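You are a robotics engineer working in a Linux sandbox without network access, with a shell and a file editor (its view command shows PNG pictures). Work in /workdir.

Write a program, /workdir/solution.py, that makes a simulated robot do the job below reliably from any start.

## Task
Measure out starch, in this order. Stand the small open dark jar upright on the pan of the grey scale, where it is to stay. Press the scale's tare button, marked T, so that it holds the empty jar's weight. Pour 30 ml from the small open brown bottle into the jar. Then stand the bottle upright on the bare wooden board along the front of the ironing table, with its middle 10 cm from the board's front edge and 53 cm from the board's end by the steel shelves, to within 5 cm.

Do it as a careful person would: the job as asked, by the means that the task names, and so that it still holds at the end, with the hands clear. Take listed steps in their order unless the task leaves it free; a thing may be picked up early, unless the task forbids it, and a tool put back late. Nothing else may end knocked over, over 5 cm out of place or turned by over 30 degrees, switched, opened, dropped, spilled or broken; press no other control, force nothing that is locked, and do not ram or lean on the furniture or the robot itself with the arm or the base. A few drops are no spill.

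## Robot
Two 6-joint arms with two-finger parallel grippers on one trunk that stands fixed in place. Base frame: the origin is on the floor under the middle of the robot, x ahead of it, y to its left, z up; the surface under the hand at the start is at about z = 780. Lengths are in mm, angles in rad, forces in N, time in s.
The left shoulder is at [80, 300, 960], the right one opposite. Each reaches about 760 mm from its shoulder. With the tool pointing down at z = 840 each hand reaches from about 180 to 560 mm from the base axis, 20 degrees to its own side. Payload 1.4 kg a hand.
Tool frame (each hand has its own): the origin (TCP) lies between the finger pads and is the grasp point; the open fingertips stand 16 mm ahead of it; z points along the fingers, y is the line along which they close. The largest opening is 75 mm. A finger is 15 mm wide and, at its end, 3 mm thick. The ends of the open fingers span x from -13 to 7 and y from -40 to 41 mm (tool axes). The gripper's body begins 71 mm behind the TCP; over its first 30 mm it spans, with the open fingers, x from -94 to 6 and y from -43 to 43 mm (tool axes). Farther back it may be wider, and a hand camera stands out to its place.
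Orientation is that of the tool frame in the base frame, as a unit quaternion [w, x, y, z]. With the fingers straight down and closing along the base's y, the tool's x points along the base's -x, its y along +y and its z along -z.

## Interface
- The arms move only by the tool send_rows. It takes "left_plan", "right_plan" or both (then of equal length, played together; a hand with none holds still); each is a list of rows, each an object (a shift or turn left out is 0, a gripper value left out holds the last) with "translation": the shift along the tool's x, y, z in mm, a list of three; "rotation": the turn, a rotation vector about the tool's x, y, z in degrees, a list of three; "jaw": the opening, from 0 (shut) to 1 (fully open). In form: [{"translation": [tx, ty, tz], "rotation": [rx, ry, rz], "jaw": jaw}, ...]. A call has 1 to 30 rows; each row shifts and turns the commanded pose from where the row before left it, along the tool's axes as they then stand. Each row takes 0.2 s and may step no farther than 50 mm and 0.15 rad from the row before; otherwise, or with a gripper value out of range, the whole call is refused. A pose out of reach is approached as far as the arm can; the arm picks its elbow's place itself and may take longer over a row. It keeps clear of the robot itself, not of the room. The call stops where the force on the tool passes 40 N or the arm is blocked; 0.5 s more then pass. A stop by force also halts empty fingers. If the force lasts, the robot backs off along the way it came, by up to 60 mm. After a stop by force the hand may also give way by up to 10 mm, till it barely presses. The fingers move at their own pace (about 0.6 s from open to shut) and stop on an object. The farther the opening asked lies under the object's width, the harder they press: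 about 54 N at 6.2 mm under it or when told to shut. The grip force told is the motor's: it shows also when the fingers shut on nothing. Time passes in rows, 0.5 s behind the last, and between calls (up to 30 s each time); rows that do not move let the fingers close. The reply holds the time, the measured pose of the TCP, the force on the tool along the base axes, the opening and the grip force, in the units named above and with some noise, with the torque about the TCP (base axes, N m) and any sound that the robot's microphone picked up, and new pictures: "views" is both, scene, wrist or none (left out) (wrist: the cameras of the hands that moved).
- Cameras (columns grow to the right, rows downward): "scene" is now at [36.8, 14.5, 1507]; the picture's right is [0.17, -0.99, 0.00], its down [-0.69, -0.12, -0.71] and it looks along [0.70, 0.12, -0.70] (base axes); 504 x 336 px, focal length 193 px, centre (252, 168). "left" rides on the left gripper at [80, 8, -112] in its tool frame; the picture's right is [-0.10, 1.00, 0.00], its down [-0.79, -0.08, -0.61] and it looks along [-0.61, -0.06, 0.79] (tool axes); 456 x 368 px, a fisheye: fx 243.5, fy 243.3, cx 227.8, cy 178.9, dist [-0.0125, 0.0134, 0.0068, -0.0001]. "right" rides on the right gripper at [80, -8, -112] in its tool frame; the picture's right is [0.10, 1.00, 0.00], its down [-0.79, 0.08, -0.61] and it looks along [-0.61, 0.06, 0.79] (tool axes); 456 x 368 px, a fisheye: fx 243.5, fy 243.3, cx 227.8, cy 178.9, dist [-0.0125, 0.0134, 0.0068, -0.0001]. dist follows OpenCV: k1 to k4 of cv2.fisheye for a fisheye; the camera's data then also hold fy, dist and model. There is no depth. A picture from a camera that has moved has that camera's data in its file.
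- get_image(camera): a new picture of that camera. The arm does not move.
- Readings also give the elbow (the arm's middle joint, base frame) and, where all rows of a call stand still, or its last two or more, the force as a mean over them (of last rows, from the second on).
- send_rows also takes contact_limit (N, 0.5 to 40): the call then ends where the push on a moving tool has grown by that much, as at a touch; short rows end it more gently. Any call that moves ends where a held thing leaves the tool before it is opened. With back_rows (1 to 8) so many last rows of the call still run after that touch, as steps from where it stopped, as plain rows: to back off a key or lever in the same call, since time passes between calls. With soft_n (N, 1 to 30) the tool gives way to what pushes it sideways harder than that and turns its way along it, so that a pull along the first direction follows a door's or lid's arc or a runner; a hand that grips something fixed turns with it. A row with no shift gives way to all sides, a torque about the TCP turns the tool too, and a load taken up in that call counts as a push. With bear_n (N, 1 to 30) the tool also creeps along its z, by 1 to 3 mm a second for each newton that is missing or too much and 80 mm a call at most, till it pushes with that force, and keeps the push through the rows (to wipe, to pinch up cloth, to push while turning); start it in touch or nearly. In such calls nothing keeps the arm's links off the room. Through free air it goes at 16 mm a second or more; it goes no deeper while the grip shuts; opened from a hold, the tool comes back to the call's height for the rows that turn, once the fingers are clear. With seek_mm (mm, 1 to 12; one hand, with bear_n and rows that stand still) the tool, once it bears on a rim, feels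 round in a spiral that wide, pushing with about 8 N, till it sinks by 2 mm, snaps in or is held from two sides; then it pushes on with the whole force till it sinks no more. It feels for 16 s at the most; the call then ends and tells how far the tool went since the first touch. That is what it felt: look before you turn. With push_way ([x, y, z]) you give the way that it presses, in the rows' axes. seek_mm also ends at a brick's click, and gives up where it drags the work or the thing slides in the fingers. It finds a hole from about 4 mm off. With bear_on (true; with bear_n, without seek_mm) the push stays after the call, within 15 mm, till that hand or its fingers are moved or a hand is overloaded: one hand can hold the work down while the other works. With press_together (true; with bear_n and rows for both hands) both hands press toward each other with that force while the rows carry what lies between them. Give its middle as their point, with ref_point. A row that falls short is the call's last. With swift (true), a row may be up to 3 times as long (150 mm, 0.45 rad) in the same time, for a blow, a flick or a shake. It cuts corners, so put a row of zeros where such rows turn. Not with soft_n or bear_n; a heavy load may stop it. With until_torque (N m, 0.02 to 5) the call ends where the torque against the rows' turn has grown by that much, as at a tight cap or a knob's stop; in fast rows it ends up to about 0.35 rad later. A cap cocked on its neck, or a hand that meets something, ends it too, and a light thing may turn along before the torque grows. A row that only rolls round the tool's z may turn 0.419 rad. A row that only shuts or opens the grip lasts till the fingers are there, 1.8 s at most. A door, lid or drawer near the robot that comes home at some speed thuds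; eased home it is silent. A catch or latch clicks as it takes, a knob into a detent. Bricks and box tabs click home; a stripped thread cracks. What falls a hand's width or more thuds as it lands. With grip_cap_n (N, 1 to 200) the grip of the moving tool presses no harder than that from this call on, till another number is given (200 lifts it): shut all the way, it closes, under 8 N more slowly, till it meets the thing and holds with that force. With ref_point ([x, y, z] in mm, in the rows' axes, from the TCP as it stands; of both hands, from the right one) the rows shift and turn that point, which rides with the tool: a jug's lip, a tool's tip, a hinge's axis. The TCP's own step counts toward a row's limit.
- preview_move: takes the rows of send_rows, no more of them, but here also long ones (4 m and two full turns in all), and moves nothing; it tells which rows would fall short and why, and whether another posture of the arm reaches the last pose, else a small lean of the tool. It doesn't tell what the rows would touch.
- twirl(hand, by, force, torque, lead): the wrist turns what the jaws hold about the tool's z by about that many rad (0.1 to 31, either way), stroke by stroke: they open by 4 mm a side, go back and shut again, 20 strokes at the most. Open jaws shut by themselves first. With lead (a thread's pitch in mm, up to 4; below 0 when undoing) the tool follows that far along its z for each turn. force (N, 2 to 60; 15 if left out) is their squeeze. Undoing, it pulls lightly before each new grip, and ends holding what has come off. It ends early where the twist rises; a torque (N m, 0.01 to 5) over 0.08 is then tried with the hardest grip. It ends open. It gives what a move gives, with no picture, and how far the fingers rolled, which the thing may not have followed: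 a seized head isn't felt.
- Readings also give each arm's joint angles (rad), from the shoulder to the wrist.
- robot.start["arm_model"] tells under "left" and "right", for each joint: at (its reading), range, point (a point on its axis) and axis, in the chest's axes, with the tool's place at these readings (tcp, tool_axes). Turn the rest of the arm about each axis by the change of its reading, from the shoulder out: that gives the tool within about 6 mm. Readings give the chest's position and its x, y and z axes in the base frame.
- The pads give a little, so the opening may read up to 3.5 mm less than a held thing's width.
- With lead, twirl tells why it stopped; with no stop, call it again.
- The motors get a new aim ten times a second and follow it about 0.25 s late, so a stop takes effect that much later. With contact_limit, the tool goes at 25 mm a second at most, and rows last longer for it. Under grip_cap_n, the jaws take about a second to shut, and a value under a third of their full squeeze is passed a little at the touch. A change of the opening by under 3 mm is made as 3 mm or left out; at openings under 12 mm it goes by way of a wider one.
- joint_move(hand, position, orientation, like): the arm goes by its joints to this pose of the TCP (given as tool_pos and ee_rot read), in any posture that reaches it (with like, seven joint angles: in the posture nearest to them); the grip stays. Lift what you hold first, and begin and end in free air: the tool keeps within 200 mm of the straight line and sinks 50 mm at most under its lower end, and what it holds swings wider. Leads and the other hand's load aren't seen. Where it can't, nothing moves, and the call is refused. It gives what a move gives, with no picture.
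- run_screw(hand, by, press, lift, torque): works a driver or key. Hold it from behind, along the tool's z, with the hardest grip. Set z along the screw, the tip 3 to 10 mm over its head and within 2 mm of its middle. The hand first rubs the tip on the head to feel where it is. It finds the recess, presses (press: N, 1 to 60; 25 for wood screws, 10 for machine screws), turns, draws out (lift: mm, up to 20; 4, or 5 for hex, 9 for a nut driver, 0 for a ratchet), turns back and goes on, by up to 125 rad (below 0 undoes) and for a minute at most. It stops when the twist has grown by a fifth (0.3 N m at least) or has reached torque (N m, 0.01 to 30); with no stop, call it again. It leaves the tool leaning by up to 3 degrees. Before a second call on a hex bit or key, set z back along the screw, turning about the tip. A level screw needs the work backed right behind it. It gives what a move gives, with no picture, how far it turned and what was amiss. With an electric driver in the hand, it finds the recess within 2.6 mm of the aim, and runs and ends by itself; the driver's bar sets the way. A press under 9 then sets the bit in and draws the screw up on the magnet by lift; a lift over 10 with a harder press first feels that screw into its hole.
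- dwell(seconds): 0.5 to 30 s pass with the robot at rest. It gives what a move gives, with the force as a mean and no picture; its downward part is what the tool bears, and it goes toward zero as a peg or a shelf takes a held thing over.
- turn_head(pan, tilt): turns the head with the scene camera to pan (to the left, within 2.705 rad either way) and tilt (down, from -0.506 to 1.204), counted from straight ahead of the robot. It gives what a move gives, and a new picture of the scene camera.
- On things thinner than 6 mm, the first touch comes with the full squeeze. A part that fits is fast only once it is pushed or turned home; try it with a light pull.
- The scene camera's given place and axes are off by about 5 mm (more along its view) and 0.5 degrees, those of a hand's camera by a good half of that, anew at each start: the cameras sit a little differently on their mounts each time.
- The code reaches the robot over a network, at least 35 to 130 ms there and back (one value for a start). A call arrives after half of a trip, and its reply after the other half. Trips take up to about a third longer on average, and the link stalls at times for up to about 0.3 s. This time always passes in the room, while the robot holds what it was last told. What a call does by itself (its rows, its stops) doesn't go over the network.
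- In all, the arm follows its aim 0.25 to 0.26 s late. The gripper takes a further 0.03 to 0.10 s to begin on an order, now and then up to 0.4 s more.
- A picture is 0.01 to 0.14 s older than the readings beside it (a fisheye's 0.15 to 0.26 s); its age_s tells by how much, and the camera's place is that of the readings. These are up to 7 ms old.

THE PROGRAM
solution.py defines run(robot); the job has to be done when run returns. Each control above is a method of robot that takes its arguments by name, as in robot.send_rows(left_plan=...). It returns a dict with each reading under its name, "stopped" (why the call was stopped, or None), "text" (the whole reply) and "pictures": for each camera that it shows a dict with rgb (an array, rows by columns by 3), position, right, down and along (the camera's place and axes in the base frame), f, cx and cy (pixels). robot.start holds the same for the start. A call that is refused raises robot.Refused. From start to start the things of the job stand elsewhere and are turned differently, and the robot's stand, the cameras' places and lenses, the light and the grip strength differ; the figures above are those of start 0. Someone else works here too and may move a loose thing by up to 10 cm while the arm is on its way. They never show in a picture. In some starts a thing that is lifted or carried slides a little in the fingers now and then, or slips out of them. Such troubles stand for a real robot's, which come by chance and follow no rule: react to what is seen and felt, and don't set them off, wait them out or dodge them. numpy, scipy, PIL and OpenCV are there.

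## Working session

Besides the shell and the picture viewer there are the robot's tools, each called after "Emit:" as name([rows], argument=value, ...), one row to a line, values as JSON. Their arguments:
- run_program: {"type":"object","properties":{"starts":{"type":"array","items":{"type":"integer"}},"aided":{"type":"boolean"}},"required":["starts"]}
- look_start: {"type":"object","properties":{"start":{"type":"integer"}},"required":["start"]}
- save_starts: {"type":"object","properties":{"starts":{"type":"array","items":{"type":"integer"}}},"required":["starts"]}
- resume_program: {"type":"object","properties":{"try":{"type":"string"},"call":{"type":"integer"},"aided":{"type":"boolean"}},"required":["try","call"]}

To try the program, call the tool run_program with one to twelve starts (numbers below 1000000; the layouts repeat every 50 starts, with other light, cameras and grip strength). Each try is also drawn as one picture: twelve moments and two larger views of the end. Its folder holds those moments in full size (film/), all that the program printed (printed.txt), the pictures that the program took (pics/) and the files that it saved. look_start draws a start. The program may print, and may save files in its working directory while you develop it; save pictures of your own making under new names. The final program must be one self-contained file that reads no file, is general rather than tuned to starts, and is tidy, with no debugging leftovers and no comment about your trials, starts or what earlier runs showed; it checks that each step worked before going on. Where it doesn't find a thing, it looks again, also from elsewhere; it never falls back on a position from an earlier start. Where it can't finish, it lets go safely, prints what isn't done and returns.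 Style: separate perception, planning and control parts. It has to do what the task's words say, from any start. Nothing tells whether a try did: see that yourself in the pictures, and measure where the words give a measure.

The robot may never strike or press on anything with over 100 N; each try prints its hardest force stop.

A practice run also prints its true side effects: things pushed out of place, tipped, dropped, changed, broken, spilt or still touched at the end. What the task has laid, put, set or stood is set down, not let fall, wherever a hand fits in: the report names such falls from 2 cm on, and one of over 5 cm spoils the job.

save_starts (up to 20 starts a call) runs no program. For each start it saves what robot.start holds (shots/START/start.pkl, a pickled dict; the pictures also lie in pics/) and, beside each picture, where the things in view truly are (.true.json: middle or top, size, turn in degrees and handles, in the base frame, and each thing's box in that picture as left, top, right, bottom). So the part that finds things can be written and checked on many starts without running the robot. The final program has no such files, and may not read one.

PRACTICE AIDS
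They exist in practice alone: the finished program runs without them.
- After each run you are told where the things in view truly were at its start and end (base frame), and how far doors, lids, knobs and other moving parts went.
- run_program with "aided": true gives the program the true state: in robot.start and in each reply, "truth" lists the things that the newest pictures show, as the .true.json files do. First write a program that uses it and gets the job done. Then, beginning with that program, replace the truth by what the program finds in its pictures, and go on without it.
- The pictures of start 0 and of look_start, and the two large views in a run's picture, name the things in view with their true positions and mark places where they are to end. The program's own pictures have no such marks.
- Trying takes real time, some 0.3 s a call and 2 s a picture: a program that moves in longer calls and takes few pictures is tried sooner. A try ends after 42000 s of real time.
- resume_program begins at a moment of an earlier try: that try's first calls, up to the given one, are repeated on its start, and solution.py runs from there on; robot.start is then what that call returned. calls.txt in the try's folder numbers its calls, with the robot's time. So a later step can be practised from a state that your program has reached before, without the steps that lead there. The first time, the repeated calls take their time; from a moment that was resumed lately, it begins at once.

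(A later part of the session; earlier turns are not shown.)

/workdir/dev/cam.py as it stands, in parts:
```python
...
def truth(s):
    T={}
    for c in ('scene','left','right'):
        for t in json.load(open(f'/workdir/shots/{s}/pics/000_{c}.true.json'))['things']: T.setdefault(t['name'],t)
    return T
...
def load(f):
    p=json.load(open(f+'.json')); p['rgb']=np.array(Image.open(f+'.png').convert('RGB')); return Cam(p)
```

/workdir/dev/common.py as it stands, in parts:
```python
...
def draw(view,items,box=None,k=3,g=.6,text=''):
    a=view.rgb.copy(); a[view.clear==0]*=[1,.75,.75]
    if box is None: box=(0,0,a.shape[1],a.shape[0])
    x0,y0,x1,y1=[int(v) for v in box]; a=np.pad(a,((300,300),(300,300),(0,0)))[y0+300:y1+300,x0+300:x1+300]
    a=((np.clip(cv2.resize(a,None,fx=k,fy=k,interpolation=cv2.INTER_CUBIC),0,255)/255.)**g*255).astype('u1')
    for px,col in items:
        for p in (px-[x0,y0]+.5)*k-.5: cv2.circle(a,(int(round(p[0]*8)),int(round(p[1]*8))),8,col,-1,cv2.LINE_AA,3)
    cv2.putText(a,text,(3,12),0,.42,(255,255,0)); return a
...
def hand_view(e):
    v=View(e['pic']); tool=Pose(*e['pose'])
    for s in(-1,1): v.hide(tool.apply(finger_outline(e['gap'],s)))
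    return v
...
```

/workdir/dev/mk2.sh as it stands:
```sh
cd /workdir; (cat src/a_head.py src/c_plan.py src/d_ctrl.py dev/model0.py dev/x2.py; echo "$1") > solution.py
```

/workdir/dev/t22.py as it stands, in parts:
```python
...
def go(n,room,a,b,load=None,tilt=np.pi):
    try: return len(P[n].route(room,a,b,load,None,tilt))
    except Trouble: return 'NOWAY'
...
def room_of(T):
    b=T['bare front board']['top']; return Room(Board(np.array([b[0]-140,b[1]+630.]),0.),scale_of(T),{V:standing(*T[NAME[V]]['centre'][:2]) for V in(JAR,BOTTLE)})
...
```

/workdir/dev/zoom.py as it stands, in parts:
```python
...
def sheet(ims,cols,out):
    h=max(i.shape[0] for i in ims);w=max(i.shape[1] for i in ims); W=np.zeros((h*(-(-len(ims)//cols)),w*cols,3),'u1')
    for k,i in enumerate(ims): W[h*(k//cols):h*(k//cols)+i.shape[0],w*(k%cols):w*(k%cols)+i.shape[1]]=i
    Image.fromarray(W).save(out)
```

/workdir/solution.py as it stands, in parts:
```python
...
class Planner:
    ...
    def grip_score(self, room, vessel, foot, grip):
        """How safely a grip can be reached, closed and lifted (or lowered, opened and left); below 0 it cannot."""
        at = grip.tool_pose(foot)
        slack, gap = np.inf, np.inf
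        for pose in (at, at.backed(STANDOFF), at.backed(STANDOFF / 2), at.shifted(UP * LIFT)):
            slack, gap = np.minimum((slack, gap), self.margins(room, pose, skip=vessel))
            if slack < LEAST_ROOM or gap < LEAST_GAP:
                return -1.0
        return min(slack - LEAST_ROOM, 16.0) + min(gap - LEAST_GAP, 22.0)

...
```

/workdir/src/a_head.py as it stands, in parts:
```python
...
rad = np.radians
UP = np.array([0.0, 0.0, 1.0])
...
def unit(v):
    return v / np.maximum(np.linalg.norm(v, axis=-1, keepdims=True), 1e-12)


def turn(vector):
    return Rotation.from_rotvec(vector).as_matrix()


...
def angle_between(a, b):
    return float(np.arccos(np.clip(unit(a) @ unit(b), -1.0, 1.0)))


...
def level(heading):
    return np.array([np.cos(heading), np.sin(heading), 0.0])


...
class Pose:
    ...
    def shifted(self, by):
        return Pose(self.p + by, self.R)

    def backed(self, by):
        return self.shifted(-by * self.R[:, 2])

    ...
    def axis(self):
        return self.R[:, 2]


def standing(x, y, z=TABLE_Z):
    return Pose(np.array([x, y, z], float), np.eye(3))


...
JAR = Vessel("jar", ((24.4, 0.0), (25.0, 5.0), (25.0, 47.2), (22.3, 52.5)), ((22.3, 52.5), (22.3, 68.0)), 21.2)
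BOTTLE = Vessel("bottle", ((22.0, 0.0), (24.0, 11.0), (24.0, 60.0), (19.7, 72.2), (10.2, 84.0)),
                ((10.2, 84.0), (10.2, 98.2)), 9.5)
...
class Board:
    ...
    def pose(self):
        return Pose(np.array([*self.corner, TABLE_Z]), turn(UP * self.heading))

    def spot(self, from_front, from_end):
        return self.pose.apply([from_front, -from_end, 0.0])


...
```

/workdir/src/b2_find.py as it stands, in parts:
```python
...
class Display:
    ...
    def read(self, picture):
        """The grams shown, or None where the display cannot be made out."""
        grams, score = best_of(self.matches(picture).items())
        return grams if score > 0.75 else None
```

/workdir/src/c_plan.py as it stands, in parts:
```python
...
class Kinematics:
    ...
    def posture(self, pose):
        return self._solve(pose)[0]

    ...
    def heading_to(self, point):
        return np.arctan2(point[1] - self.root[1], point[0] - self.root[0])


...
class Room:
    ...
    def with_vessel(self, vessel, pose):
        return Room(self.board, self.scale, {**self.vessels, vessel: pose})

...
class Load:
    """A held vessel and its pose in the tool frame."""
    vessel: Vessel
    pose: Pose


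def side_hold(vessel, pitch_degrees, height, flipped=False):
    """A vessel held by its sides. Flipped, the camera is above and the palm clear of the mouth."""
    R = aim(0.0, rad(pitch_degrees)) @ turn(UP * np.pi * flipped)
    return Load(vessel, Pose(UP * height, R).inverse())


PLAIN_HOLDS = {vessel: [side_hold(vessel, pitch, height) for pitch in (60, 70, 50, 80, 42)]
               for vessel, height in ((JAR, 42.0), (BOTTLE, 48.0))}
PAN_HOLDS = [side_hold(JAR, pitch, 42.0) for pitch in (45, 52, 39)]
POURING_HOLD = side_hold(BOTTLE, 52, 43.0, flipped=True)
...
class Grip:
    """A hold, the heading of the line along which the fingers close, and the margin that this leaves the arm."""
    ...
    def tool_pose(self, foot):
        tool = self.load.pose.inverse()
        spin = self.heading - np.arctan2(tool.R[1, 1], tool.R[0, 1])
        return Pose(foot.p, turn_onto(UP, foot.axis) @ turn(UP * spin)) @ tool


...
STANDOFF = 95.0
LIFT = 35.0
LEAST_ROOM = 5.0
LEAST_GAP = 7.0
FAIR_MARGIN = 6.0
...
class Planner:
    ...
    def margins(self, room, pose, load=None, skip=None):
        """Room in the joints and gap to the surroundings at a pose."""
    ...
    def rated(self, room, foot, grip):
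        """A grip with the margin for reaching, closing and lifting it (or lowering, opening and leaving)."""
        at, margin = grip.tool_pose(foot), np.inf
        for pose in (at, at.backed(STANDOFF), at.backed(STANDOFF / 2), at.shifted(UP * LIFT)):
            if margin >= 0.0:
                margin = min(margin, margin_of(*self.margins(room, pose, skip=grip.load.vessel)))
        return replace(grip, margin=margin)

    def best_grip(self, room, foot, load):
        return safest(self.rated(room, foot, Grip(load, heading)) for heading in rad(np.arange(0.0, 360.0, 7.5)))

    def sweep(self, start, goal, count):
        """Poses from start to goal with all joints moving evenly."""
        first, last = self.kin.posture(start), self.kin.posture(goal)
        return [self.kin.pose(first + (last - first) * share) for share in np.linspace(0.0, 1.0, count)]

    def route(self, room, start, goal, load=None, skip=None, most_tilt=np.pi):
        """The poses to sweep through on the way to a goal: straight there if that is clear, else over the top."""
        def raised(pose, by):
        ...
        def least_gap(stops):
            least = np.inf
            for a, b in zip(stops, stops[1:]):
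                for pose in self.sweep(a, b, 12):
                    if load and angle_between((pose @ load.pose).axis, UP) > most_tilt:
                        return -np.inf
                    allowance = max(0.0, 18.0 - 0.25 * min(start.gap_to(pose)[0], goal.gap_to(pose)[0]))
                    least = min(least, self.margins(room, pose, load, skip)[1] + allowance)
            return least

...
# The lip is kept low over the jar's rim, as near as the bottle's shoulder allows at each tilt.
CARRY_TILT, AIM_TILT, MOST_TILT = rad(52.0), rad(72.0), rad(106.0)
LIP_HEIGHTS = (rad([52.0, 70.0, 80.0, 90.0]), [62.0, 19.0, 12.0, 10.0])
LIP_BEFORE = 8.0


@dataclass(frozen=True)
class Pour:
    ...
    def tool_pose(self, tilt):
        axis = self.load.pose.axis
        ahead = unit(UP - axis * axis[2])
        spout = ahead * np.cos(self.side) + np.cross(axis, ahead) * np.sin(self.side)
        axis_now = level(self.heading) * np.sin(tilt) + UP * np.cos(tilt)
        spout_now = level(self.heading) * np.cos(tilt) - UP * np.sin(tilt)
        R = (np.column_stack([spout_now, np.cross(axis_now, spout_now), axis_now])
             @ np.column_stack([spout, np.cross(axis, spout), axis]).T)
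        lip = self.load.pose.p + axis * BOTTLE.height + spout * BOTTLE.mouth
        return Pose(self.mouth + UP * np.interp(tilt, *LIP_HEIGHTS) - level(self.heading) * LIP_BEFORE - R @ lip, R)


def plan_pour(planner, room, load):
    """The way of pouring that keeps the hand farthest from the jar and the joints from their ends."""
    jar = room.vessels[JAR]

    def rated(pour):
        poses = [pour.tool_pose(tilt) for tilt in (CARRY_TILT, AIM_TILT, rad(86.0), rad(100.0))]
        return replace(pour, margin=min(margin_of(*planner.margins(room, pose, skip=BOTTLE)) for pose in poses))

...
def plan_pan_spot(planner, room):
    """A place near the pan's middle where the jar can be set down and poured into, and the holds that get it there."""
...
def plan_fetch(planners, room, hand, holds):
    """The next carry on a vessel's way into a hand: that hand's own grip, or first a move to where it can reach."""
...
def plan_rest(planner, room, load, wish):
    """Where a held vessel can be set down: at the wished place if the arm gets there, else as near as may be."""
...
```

View /workdir/start0/pics/000_scene.png

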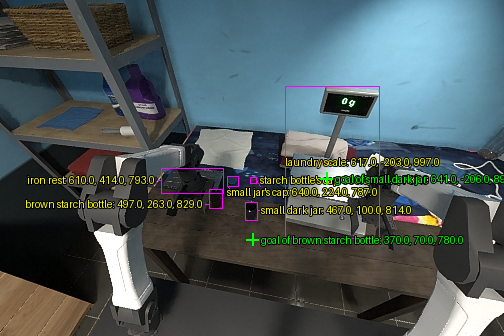

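```bash
cd /workdir/dev && cat > t23.py <<'EOF'
from t22 import *
def dbg(room,start,goal,load):
    pl=P['right']
    def raised(pose, by):
        for inward in (0.0, 40.0, 80.0, 120.0):
            high = pose.shifted(UP * by - inward * level(pl.kin.heading_to(pose.p)))
            if pl.kin.room(high)[0] >= LEAST_ROOM:
                return high
        return pose
    print('start',start.p,np.degrees(pl.kin.posture(start)),'goal',goal.p,np.degrees(pl.kin.posture(goal)))
    for top in (0,920,1000,1040,1080):
        stops = [start] + [raised(end, top - end.p[2]) for end in (start, goal) if top > end.p[2] + 10.0] + [goal]
        print(top,[s.p for s in stops[1:-1]])
        for a,b in zip(stops,stops[1:]):
            ps=pl.sweep(a,b,12)
            print('   tilt',np.array([np.degrees(angle_between((p@load.pose).axis,UP)) for p in ps]).round().astype(int),'gap',np.array([pl.margins(room,p,load)[1] for p in ps]).round())
for s in (1,10):
    room=room_of(cam.truth(s)); spot,holds=plan_pan_spot(P['right'],room); room=room.with_vessel(JAR,spot)
    c=plan_fetch(P,room,'right',[POURING_HOLD])
    if c.to is not None: room=room.with_vessel(BOTTLE,c.to); c=plan_fetch(P,room,'right',[POURING_HOLD])
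    pour=plan_pour(P['right'],room,POURING_HOLD)
    if s==1: dbg(room,c.grip.tool_pose(room.vessels[BOTTLE]).shifted(UP*LIFT),pour.tool_pose(CARRY_TILT),POURING_HOLD)
    else:
        r=plan_rest(P['right'],room,POURING_HOLD,standing(*room.board.spot(100,530)))
        dbg(room,pour.tool_pose(CARRY_TILT),P['right'].best_grip(room,r,POURING_HOLD).tool_pose(r).shifted(UP*LIFT),POURING_HOLD)
EOF
python3 t23.py
```

```text
start [305. 196. 858.] [ 49.7 -29.6  42.2  67.9  37.  105.3] goal [ 606.1 -115.6  995. ] [ 19.5 -45.2  31.6  74.6  11.8 -99.4]
0 []
   tilt [ 0 14 26 38 49 57 64 67 68 65 60 52] gap [35. 41. 47. 50. 54. 47. 33. 18.  6. 21. 31. 25.]
920 [array([305., 196., 920.])]
   tilt [0 0 0 0 0 0 0 0 0 0 0 0] gap [35. 41. 46. 52. 57. 63. 69. 74. 80. 86. 91. 97.]
   tilt [ 0 14 26 38 49 57 64 67 68 65 60 52] gap [97. 98. 98. 90. 85. 67. 49. 34. 22. 32. 33. 25.]
1000 [array([ 287.3,  160.1, 1000. ])]
   tilt [0 0 0 0 0 0 0 0 0 0 0 0] gap [ 35.  48.  61.  75.  88. 101. 112. 114. 114. 115. 117. 121.]
   tilt [ 0 14 26 38 49 57 63 67 67 65 60 52] gap [121. 142. 162. 142. 125. 104.  83.  59.  44.  45.  37.  25.]
1040 [array([ 269.6,  124.3, 1040. ]), array([ 568.2, -128.4, 1040. ])]
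   tilt [0 0 0 0 0 0 0 0 0 0 0 0] gap [ 35.  53.  70.  88. 105. 111. 111. 112. 115. 120. 126. 133.]
   tilt [ 0 13 26 38 48 57 63 67 67 65 60 52] gap [133. 147. 163. 182. 173. 153. 133. 111.  96.  91.  74.  60.]
   tilt [52 52 52 52 52 52 52 52 52 52 52 52] gap [60. 57. 54. 51. 48. 45. 41. 37. 33. 30. 27. 25.]
1080 [array([305., 196., 858.]), array([ 530.3, -141.2, 1080. ])]
   tilt [0 0 0 0 0 0 0 0 0 0 0 0] gap [35. 35. 35. 35. 35. 35. 35. 35. 35. 35. 35. 35.]
   tilt [ 0 14 26 38 49 57 64 67 68 65 60 52] gap [ 35.  51.  67.  80.  88.  79.  80.  80.  84.  99. 102. 103.]
   tilt [52 52 52 52 52 52 52 52 52 52 52 52] gap [103.  95.  87.  79.  71.  64.  57.  51.  44.  37.  30.  25.]
start [592.3 -98.1 997. ] [ 23.4 -47.3  35.1  71.7   6.  -89.2] goal [320. 130. 858.] [ 43.1 -38.   58.2  65.5  37.8  97.1]
0 []
   tilt [52 59 63 65 64 61 55 47 37 25 13  0] gap [25. 23. 17. -2. -6.  8. 18. 20. 21. 24. 32. 31.]
920 [array([320., 130., 920.])]
   tilt [52 59 63 65 64 61 55 47 37 25 13  0] gap [25. 26. 28. 16.  7. 21. 38. 50. 53. 68. 78. 67.]
   tilt [0 0 0 0 0 0 0 0 0 0 0 0] gap [67. 62. 58. 56. 53. 51. 49. 44. 40. 35. 32. 31.]
1000 [array([ 320.,  130., 1000.])]
   tilt [52 59 63 65 64 61 55 47 37 25 13  0] gap [ 25.  30.  43.  37.  36.  46.  70.  90. 107. 116. 136. 133.]
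   tilt [0 0 0 0 0 0 0 0 0 0 0 0] gap [133. 122. 110.  98.  88.  79.  71.  63.  55.  45.  35.  31.]
1040 [array([ 554.9, -112.3, 1040. ]), array([ 278.6,   61.5, 1040. ])]
   tilt [52 52 52 52 52 52 52 52 52 52 52 52] gap [25. 27. 29. 32. 35. 38. 42. 44. 46. 49. 51. 54.]
   tilt [52 59 63 65 64 60 54 46 36 25 13  0] gap [ 54.  67.  81.  81.  86. 101. 122. 145. 159. 162. 149. 139.]
   tilt [0 0 0 0 0 0 0 0 0 0 0 0] gap [139. 133. 129. 126. 121. 108.  92.  76.  61.  45.  41.  31.]
1080 [array([ 554.9, -112.3, 1080. ]), array([320., 130., 858.])]
   tilt [52 52 52 52 52 52 52 52 52 52 52 52] gap [25. 29. 34. 40. 47. 53. 58. 63. 69. 76. 82. 88.]
   tilt [52 59 63 65 64 61 55 47 37 25 13  0] gap [88. 81. 79. 63. 41. 34. 42. 47. 34. 37. 38. 31.]
   tilt [0 0 0 0 0 0 0 0 0 0 0 0] gap [31. 31. 31. 31. 31. 31. 31. 31. 31. 31. 31. 31.]
```

```bash
cd /workdir/dev && grep -l MOVED ../runs/*/printed.txt; grep -n -B3 -A3 MOVED ../runs/005*/printed.txt | cut -c1-220 | head -30; cat zoom.py cam.py; python3 - <<'EOF'
from common import *
L=pickle.load(open('../runs/005_start9/log.pkl','rb'))
print([(i,e['tag']) for i,e in enumerate(L) if e['cam']!='scene'])
ims=[draw(hand_view(e),[],k=1,text=e['tag']) for e in L if e['cam']!='scene' and e['tag'] in('held jar','over jar','tare70shut','tare20','prepour','pour55','pour64','pour72')]
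sheet(ims,4,'../v/a.png')
EOF
```

```text
import sys,cv2,numpy as np
from PIL import Image
def zoom(f,box,k,gamma=.7,grid=10,rot=False):
    a=np.array(Image.open(f).convert('RGB')); x0,y0,x1,y1=box
    im=cv2.resize(a[y0:y1,x0:x1],None,fx=k,fy=k,interpolation=cv2.INTER_CUBIC); im=((im/255.)**gamma*255).astype('u1')
    for x in range(-(-x0//grid)*grid,x1,grid):
        for y in range(-(-y0//grid)*grid,y1,grid):
            p=(int((x-x0+.5)*k),int((y-y0+.5)*k)); cv2.circle(im,p,1,(255,0,0),-1)
            if y-y0<grid and x%(2*grid)==0: cv2.putText(im,str(x),(p[0]-10,p[1]+12),0,.4,(255,255,0))
            if x-x0<grid and y%(2*grid)==0: cv2.putText(im,str(y),p,0,.4,(255,255,0))
    return im
def sheet(ims,cols,out):
    h=max(i.shape[0] for i in ims);w=max(i.shape[1] for i in ims); W=np.zeros((h*(-(-len(ims)//cols)),w*cols,3),'u1')
    for k,i in enumerate(ims): W[h*(k//cols):h*(k//cols)+i.shape[0],w*(k%cols):w*(k%cols)+i.shape[1]]=i
    Image.fromarray(W).save(out)
import numpy as np, json, pickle, cv2
from scipy.spatial.transform import Rotation as Rot
class Cam:
    def __init__(s,p):
        s.pos=np.array(p['position'],float); R=np.column_stack([p['right'],p['down'],p['along']]); s.R=Rot.from_matrix(R).as_matrix()
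        s.f=np.array([p['f'],p.get('fy',p['f'])]); s.c=np.array([p['cx'],p['cy']]); s.k=p.get('dist'); s.rgb=p.get('rgb')
    def proj(s,P):
        q=(np.asarray(P,float)-s.pos)@s.R
        if s.k is None: return q[...,:2]/q[...,2:]*s.f+s.c
        r=np.hypot(q[...,0],q[...,1]); t=np.arctan2(r,q[...,2]); t2=t*t; k=s.k
        td=t*(1+t2*(k[0]+t2*(k[1]+t2*(k[2]+t2*k[3]))))
        return q[...,:2]*(td/np.maximum(r,1e-9))[...,None]*s.f+s.c
    def ray(s,uv):
        m=(np.asarray(uv,float)-s.c)/s.f
        if s.k is None: d=np.concatenate([m,np.ones_like(m[...,:1])],-1)
        else:
            td=np.linalg.norm(m,axis=-1); t=td.copy(); k=s.k
            for _ in range(8): t2=t*t; t=td/(1+t2*(k[0]+t2*(k[1]+t2*(k[2]+t2*k[3]))))
            d=np.concatenate([m*(np.sin(t)/np.maximum(td,1e-9))[...,None],np.cos(t)[...,None]],-1)
        d=d@s.R.T; return d/np.linalg.norm(d,axis=-1,keepdims=True)
    def onz(s,uv,z):
        d=s.ray(uv); return s.pos+d*((z-s.pos[2])/d[...,2])[...,None]
def shot(s): return pickle.load(open(f'/workdir/shots/{s}/start.pkl','rb'))
def truth(s):
    T={}
    for c in ('scene','left','right'):
        for t in json.load(open(f'/workdir/shots/{s}/pics/000_{c}.true.json'))['things']: T.setdefault(t['name'],t)
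    return T
from PIL import Image
def load(f):
    p=json.load(open(f+'.json')); p['rgb']=np.array(Image.open(f+'.png').convert('RGB')); return Cam(p)
[(1, 'pre jar'), (2, 'near jar'), (3, 'at jar'), (4, 'shut jar'), (5, 'held jar'), (6, 'over jar'), (7, 'left jar'), (8, 'after jar'), (9, 'tare70'), (10, 'tare70shut'), (12, 'tare20'), (13, 'tare0'), (15, 'pre bottle'), (16, 'near bottle'), (17, 'at bottle'), (18, 'shut bottle'), (19, 'held bottle'), (20, 'over bottle'), (21, 'left bottle'), (22, 'after bottle'), (24, 'pre bottle'), (25, 'near bottle'), (26, 'at bottle'), (27, 'shut bottle'), (28, 'held bottle'), (29, 'prepour'), (30, 'pour55'), (34, 'pour60'), (37, 'pour64'), (46, 'pour72'), (55, 'pour76'), (64, 'pour80'), (73, 'pour84'), (82, 'pour88'), (88, 'over bottle'), (89, 'left bottle'), (90, 'after bottle')]
```

View /workdir/v/a.png

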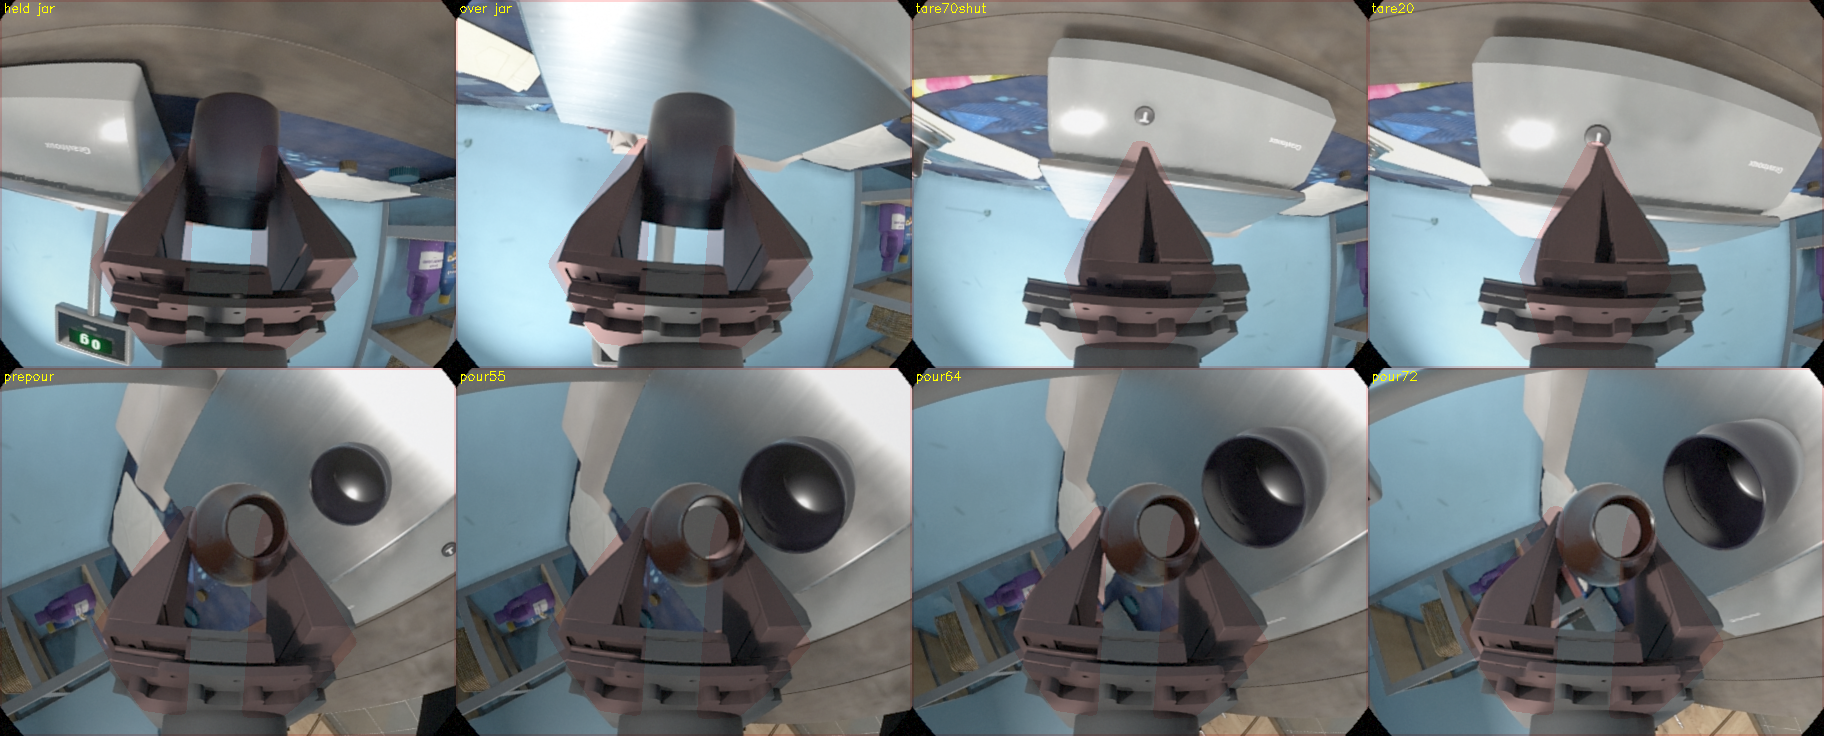

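```bash
cd /workdir && python3 - <<'EOF'
import re
p='src/c_plan.py'; s=open(p).read()
s=s.replace('''    def sweep(self, start, goal, count):
        """Poses from start to goal with all joints moving evenly."""
        first, last = self.kin.posture(start), self.kin.posture(goal)
        return [self.kin.pose(first + (last - first) * share) for share in np.linspace(0.0, 1.0, count)]

    def route(self, room, start, goal, load=None, skip=None, most_tilt=np.pi):
''','''    def sweep(self, start, goal, count, load=None):
        """Poses from start to goal with all joints moving evenly, but for what keeps a load from tipping too far."""
        first, last = self.kin.posture(start), self.kin.posture(goal)
        poses = [self.kin.pose(first + (last - first) * share) for share in np.linspace(0.0, 1.0, count)]
        if load:
            most = max(CARRY_TILT, load.tilt(start), load.tilt(goal))
            poses = [load.righted(pose, most) for pose in poses]
        return poses

    def route(self, room, start, goal, load=None, skip=None):
''')
s=s.replace('''                for pose in self.sweep(a, b, 12):
                    if load and angle_between((pose @ load.pose).axis, UP) > most_tilt:
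                        return -np.inf
''','''                for pose in self.sweep(a, b, 12, load):
''')
s=s.replace('''    vessel: Vessel
    pose: Pose


def side_hold''','''    vessel: Vessel
    pose: Pose

    def tilt(self, tool):
        return angle_between((tool @ self.pose).axis, UP)

    def righted(self, tool, most_tilt):
        """The tool turned by as little as leaves the vessel within a tilt."""
        about = unit(np.cross((tool @ self.pose).axis, UP))
        return Pose(tool.p, turn(about * max(self.tilt(tool) - most_tilt, 0.0)) @ tool.R)


def side_hold''')
s=s.replace('''LIFT = 35.0
''','''LIFT = 35.0
CARRY_TILT = rad(52.0)
''')
s=s.replace("CARRY_TILT, AIM_TILT, MOST_TILT = rad(52.0), rad(72.0), rad(106.0)","AIM_TILT, MOST_TILT = rad(72.0), rad(106.0)")
s=s.replace('''LIP_BEFORE = 8.0
''','''LIP_BEFORE = 8.0
POUR_STANDOFF = 50.0
''')
s=s.replace('''- level(self.heading) * LIP_BEFORE - R @ lip, R)
''','''- level(self.heading) * LIP_BEFORE - R @ lip, R)

    @property
    def standoff(self):
        return self.tool_pose(CARRY_TILT).backed(POUR_STANDOFF)
''')
s=s.replace('''        poses = [pour.tool_pose(tilt) for tilt in (CARRY_TILT, AIM_TILT, rad(86.0), rad(100.0))]
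''','''        poses = [pour.standoff, *(pour.tool_pose(tilt) for tilt in (CARRY_TILT, AIM_TILT, rad(86.0), rad(100.0)))]
''')
open(p,'w').write(s)
p='dev/t22.py'; s=open(p).read()
s=s.replace("route(room,a,b,load,None,tilt)","route(room,a,b,load)").replace("pour.tool_pose(CARRY_TILT)","pour.standoff")
open(p,'w').write(s)
EOF
cd dev; (python3 t22.py 0 > j0.txt &  python3 t22.py 1 > j1.txt; wait); cat j0.txt j1.txt | sort -n
```

```text
0 pan-14 j:r p39 m17 ->(626,-215) m17 b:l p60 m17 ->(410,80) m17 b:r p52 m16 pour -40 -91 m13 2 rest 0 2 2s
1 pan-28 j:r p45 m16 ->(611,-173) m17 b:r p52 m15 pour -40 -87 m15 NOWAY rest 0 2 2s
2 pan-28 j:r p45 m17 ->(611,-173) m17 b:l p60 m17 ->(410,80) m17 b:r p52 m16 pour -40 -87 m15 2 rest 0 2 2s
3 pan-14 j:r p39 m17 ->(626,-215) m17 b:l p60 m17 ->(410,80) m17 b:r p52 m16 pour -40 -91 m13 2 rest 0 2 2s
4 pan-70 j:r p39 m17 ->(652,-249) m17 b:l p60 m17 ->(410,80) m17 b:r p52 m16 pour -50 -105 m12 2 rest 0 2 2s
5 pan-56 j:r p39 m17 ->(616,-189) m17 b:l p60 m17 ->(410,80) m17 b:r p52 m16 pour -40 -89 m15 2 rest 0 2 2s
6 pan-28 j:r p39 m15 ->(611,-173) m17 b:l p60 m17 ->(410,80) m17 b:r p52 m16 pour -40 -87 m15 2 rest 0 2 2s
7 pan-28 j:r p52 m17 ->(598,-153) m17 b:r p52 m15 pour -40 -85 m15 NOWAY rest 0 2 1s
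8 pan-42 j:r p39 m17 ->(597,-132) m17 b:l p60 m17 ->(410,110) m17 b:r p52 m15 pour -40 -83 m15 2 rest 0 2 2s
9 pan-70 j:r p39 m14 ->(652,-198) m17 b:l p60 m17 ->(410,80) m17 b:r p52 m16 pour -50 -100 m12 1 rest 0 1 1s
10 pan0 j:r p45 m17 ->(591,-156) m17 b:l p60 m17 ->(410,80) m17 b:r p52 m16 pour -40 -95 m16 2 rest 10 NOWAY 2s
11 pan-70 j:r p39 m17 ->(651,-200) m17 b:l p60 m17 ->(410,80) m17 b:r p52 m16 pour -50 -100 m12 1 rest 0 1 1s
12 pan0 j:r p39 m17 ->(591,-156) m17 b:l p60 m17 ->(410,80) m17 b:r p52 m16 pour -40 -95 m16 2 rest 10 NOWAY 2s
13 pan-70 j:r p39 m11 ->(617,-200) m17 b:l p60 m17 ->(410,80) m17 b:r p52 m16 pour -40 -90 m15 1 rest 0 2 1s
14 pan0 j:r p39 m17 ->(571,-150) m17 b:l p60 m16 ->(410,80) m17 b:r p52 m16 pour -40 -94 m16 2 rest 51 NOWAY b:l p60 m17 ->(320,120) m17 3s
15 pan-14 j:r p39 m17 ->(626,-215) m17 b:l p60 m17 ->(410,80) m17 b:r p52 m16 pour -40 -91 m13 2 rest 0 2 2s
16 pan-42 j:l p60 m14 ->(410,110) m17 j:r p52 m17 ->(597,-132) m17 b:l p60 m17 ->(410,110) m17 b:r p52 m15 pour -40 -83 m15 2 rest 0 2 2s
17 pan0 j:r p39 m17 ->(593,-159) m17 b:l p60 m17 ->(410,80) m17 b:r p52 m16 pour -40 -95 m16 2 rest 0 2 2s
18 pan-70 j:r p39 m16 ->(633,-240) m17 b:l p60 m17 ->(410,80) m17 b:r p52 m16 pour -50 -114 m12 2 rest 0 2 1s
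19 pan-70 j:l p60 m14 ->(410,80) m17 j:r p39 m17 ->(617,-200) m17 b:l p60 m17 ->(410,80) m17 b:r p52 m16 pour -40 -90 m15 1 rest 0 2 2s
20 pan-56 j:r p39 m17 ->(632,-241) m17 b:l p60 m17 ->(410,80) m17 b:r p52 m16 pour -50 -114 m12 2 rest 0 2 2s
21 pan-14 j:r p52 m7 ->(619,-201) m17 b:r p52 m11 pour -40 -90 m15 NOWAY rest 0 2 2s
22 pan-56 j:r p39 m17 ->(617,-190) m17 b:l p60 m17 ->(410,80) m17 b:r p52 m16 pour -40 -89 m15 2 rest 0 NOWAY 2s
23 pan-56 j:l p60 m17 ->(410,80) m17 j:r p39 m17 ->(615,-189) m17 b:l p60 m17 ->(410,80) m17 b:r p52 m16 pour -40 -89 m15 2 rest 0 NOWAY 4s
24 pan-56 j:r p39 m17 ->(632,-241) m17 b:l p60 m17 ->(410,80) m17 b:r p52 m16 pour -50 -114 m12 2 rest 0 2 3s
25 pan0 j:l p42 m11 ->(410,80) m17 j:r p45 m16 ->(591,-156) m17 b:l p60 m16 ->(410,80) m17 b:r p52 m16 pour -40 -95 m16 2 rest 10 NOWAY 6s
26 pan0 j:r p39 m17 ->(571,-90) m17 b:l p60 m17 ->(390,140) m17 b:r p52 m14 pour -40 -88 m16 2 rest 50 2 b:l p60 m17 ->(320,170) m17 4s
27 pan-70 j:r p39 m17 ->(617,-200) m17 b:l p60 m17 ->(410,80) m17 b:r p52 m16 pour -40 -90 m15 1 rest 0 2 1s
28 pan0 j:r p39 m17 ->(624,-199) m17 b:l p60 m17 ->(410,80) m17 b:r p52 m16 pour -50 -110 m12 2 rest 0 2 3s
29 pan-28 j:r p39 m17 ->(613,-169) m17 b:l p60 m17 ->(410,80) m17 b:r p52 m16 pour -40 -87 m15 2 rest 0 2 2s
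```

```bash
cd /workdir/dev && cat > t23.py <<'EOF'
from t22 import *
pl=P['right']; k=pl.kin
lim=np.sort(k.home[:,None]+k.signs[:,None]*(k.limits-k.zero[:,None]),axis=1); print(np.degrees(lim).T)
for s in (1,10,0):
    room=room_of(cam.truth(s)); spot,holds=plan_pan_spot(P['right'],room); room=room.with_vessel(JAR,spot)
    c=plan_fetch(P,room,'right',[POURING_HOLD])
    if c.to is not None: room=room.with_vessel(BOTTLE,c.to); c=plan_fetch(P,room,'right',[POURING_HOLD])
    pour=plan_pour(P['right'],room,POURING_HOLD)
    r=plan_rest(P['right'],room,POURING_HOLD,standing(*room.board.spot(100,530)))
    a=c.grip.tool_pose(room.vessels[BOTTLE]) if s!=10 else P['right'].best_grip(room,r,POURING_HOLD).tool_pose(r)
    print(s,a.p)
    for p in pl.sweep(a.shifted(UP*100),pour.standoff,9,POURING_HOLD): print('  ',p.p,np.degrees(k.posture(p)),'%.0f %.0f'%pl.margins(room,p,POURING_HOLD),'%.0f'%np.degrees(POURING_HOLD.tilt(p)))
    f=standing(*a.p[:2])
    print([(h,round(pl.rated(room,f,Grip(POURING_HOLD,rad(h))).margin),round(np.degrees(k.posture(Grip(POURING_HOLD,rad(h)).tool_pose(f))[5]))) for h in range(0,360,10) if pl.rated(room,f,Grip(POURING_HOLD,rad(h))).margin>-10])
EOF
python3 t23.py
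```

```text
[[-148.  -178.   -11.8  -74.2  -88.  -118. ]
 [ 173.    28.   161.2  101.8   88.   118. ]]
1 [305. 196. 823.]
   [305. 196. 923.] [ 49.7 -32.2  32.3  80.5  37.  105.3] 13 100 0
   [331.  162.9 934.2] [ 45.8 -34.3  31.8  80.7  33.9  79.6] 20 107 19
   [360.6 124.6 940.4] [ 41.8 -36.4  31.4  80.9  30.8  53.9] 19 104 36
   [395.3  82.6 944.8] [ 37.9 -38.6  30.9  81.1  27.8  28.1] 19 93 50
   [434.6  38.3 951.1] [ 34.9 -24.9   0.  104.1  21.5   2.5] -15 -inf 52
   [476.8  -6.8 962.5] [ 32.8 -26.5   0.  107.5  13.1 -22.9] -33 -inf 52
   [518.5 -51.4 981.1] [ 29.9 -29.1   0.  105.9   6.7 -49. ] -26 -inf 52
   [ 556.4  -93.9 1006.8] [ 25.2 -32.4   0.  101.2   6.2 -75.7] -4 -inf 52
   [ 587.2 -133.1 1037.9] [  18.3  -49.3   28.6   82.    12.4 -100.6] 16 50 52
[(30, -4, 115), (40, 15, 102)]
10 [320. 130. 823.]
   [320. 130. 923.] [ 43.1 -42.3  50.8  77.2  37.8  97.1] 21 69 0
   [338.1 106.1 931.3] [ 40.6 -43.6  48.6  77.3  33.9  73.7] 24 82 18
   [361.   77.9 936.1] [ 38.  -44.8  46.4  77.5  29.9  50.4] 24 67 34
   [389.8  46.6 940.2] [ 35.5 -46.   44.3  77.6  26.   27. ] 24 62 48
   [424.3  13.6 947.1] [ 33.6 -37.8  24.3  91.9  20.1   3.8] 10 46 52
   [462.6 -20.1 959.6] [ 32.4 -27.4   0.  107.3  12.  -19.3] -12 -inf 52
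   [502.  -53.2 979.4] [ 30.8 -29.7   0.  105.8   5.3 -43. ] -13 -inf 52
   [ 539.2  -84.4 1006.6] [ 27.7 -39.1  12.8  94.6   3.  -67.1] 3 54 52
   [ 571.2 -112.9 1039.8] [ 22.8 -52.2  33.4  78.4   6.3 -89.7] 22 50 52
[(30, 6, 107), (40, 9, 94), (240, -5, -72), (260, -2, -97), (270, -4, -110)]
0 [410.  80. 823.]
   [410.  80. 923.] [ 62.7 -37.1  41.4  82.  -37.8 -96.1] 20 100 0
   [443.2  55.  929.3] [ 56.6 -38.3  39.1  82.3 -31.6 -96.7] 19 81 7
   [474.1  28.3 937.7] [ 50.5 -39.5  36.9  82.6 -25.3 -97.2] 19 62 14
   [502.7  -0.3 948.5] [ 44.4 -40.6  34.6  82.9 -19.  -97.8] 19 48 20
   [529.  -30.9 961.7] [ 38.3 -41.8  32.3  83.2 -12.7 -98.4] 19 31 27
   [552.5 -63.4 977.4] [ 32.2 -43.   30.1  83.5  -6.4 -98.9] 18 42 33
   [573.2 -97.9 995.6] [ 26.1 -44.2  27.8  83.9  -0.2 -99.5] 15 59 40
   [ 590.5 -134.4 1016.2] [  19.9  -45.3   25.6   84.2    6.1 -100. ] 13 61 46
   [ 603.9 -172.7 1039.1] [  13.8  -46.5   23.3   84.5   12.4 -100.6] 11 50 52
[(20, -5, 106), (30, -3, 93), (40, -8, 80), (250, 15, -99), (260, 2, -112)]
```

```bash
cd /workdir && python3 - <<'EOF'
p='src/c_plan.py'; s=open(p).read()
s=s.replace('''        at, margin = grip.tool_pose(foot), np.inf
''','''        at = grip.tool_pose(foot)
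        rolled_away_from_scale = grip.load.flipped and self.kin.posture(at)[5] > 0.0
        margin = -np.inf if rolled_away_from_scale else np.inf
''')
s=s.replace('''    def tilt(self, tool):
''','''    @property
    def flipped(self):
        return self.pose.axis[0] > 0.0

    def tilt(self, tool):
''')
open(p,'w').write(s)
EOF
cd dev; (python3 t22.py 0 > j0.txt &  python3 t22.py 1 > j1.txt; wait); cat j0.txt j1.txt | sort -n | grep -v "rest 0 [12] "
```

```text
10 pan0 j:r p45 m17 ->(591,-156) m17 b:l p60 m17 ->(410,80) m17 b:r p52 m16 pour -40 -95 m16 2 rest 51 2 b:l p60 m17 ->(320,120) m17 3s
12 pan0 j:r p39 m17 ->(591,-156) m17 b:l p60 m17 ->(410,80) m17 b:r p52 m16 pour -40 -95 m16 2 rest 51 2 b:l p60 m17 ->(320,120) m17 2s
14 pan0 j:r p39 m17 ->(571,-150) m17 b:l p60 m16 ->(410,80) m17 b:r p52 m16 pour -40 -94 m16 2 rest 51 2 b:l p60 m17 ->(320,120) m17 2s
25 pan0 j:l p42 m11 ->(410,80) m17 j:r p45 m16 ->(591,-156) m17 b:l p60 m16 ->(410,80) m17 b:r p52 m16 pour -40 -95 m16 2 rest 51 2 b:l p60 m17 ->(320,120) m17 7s
26 pan0 j:r p39 m17 ->(571,-90) m17 b:l p60 m17 ->(390,140) m17 b:r p52 m14 pour -40 -88 m16 2 rest 50 2 b:l p60 m17 ->(320,170) m17 2s
28 pan0 j:r p39 m17 ->(624,-199) m17 b:l p60 m17 ->(410,80) m17 b:r p52 m16 pour -50 -110 m12 2 rest 51 2 b:l p60 m17 ->(320,70) m17 2s
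```

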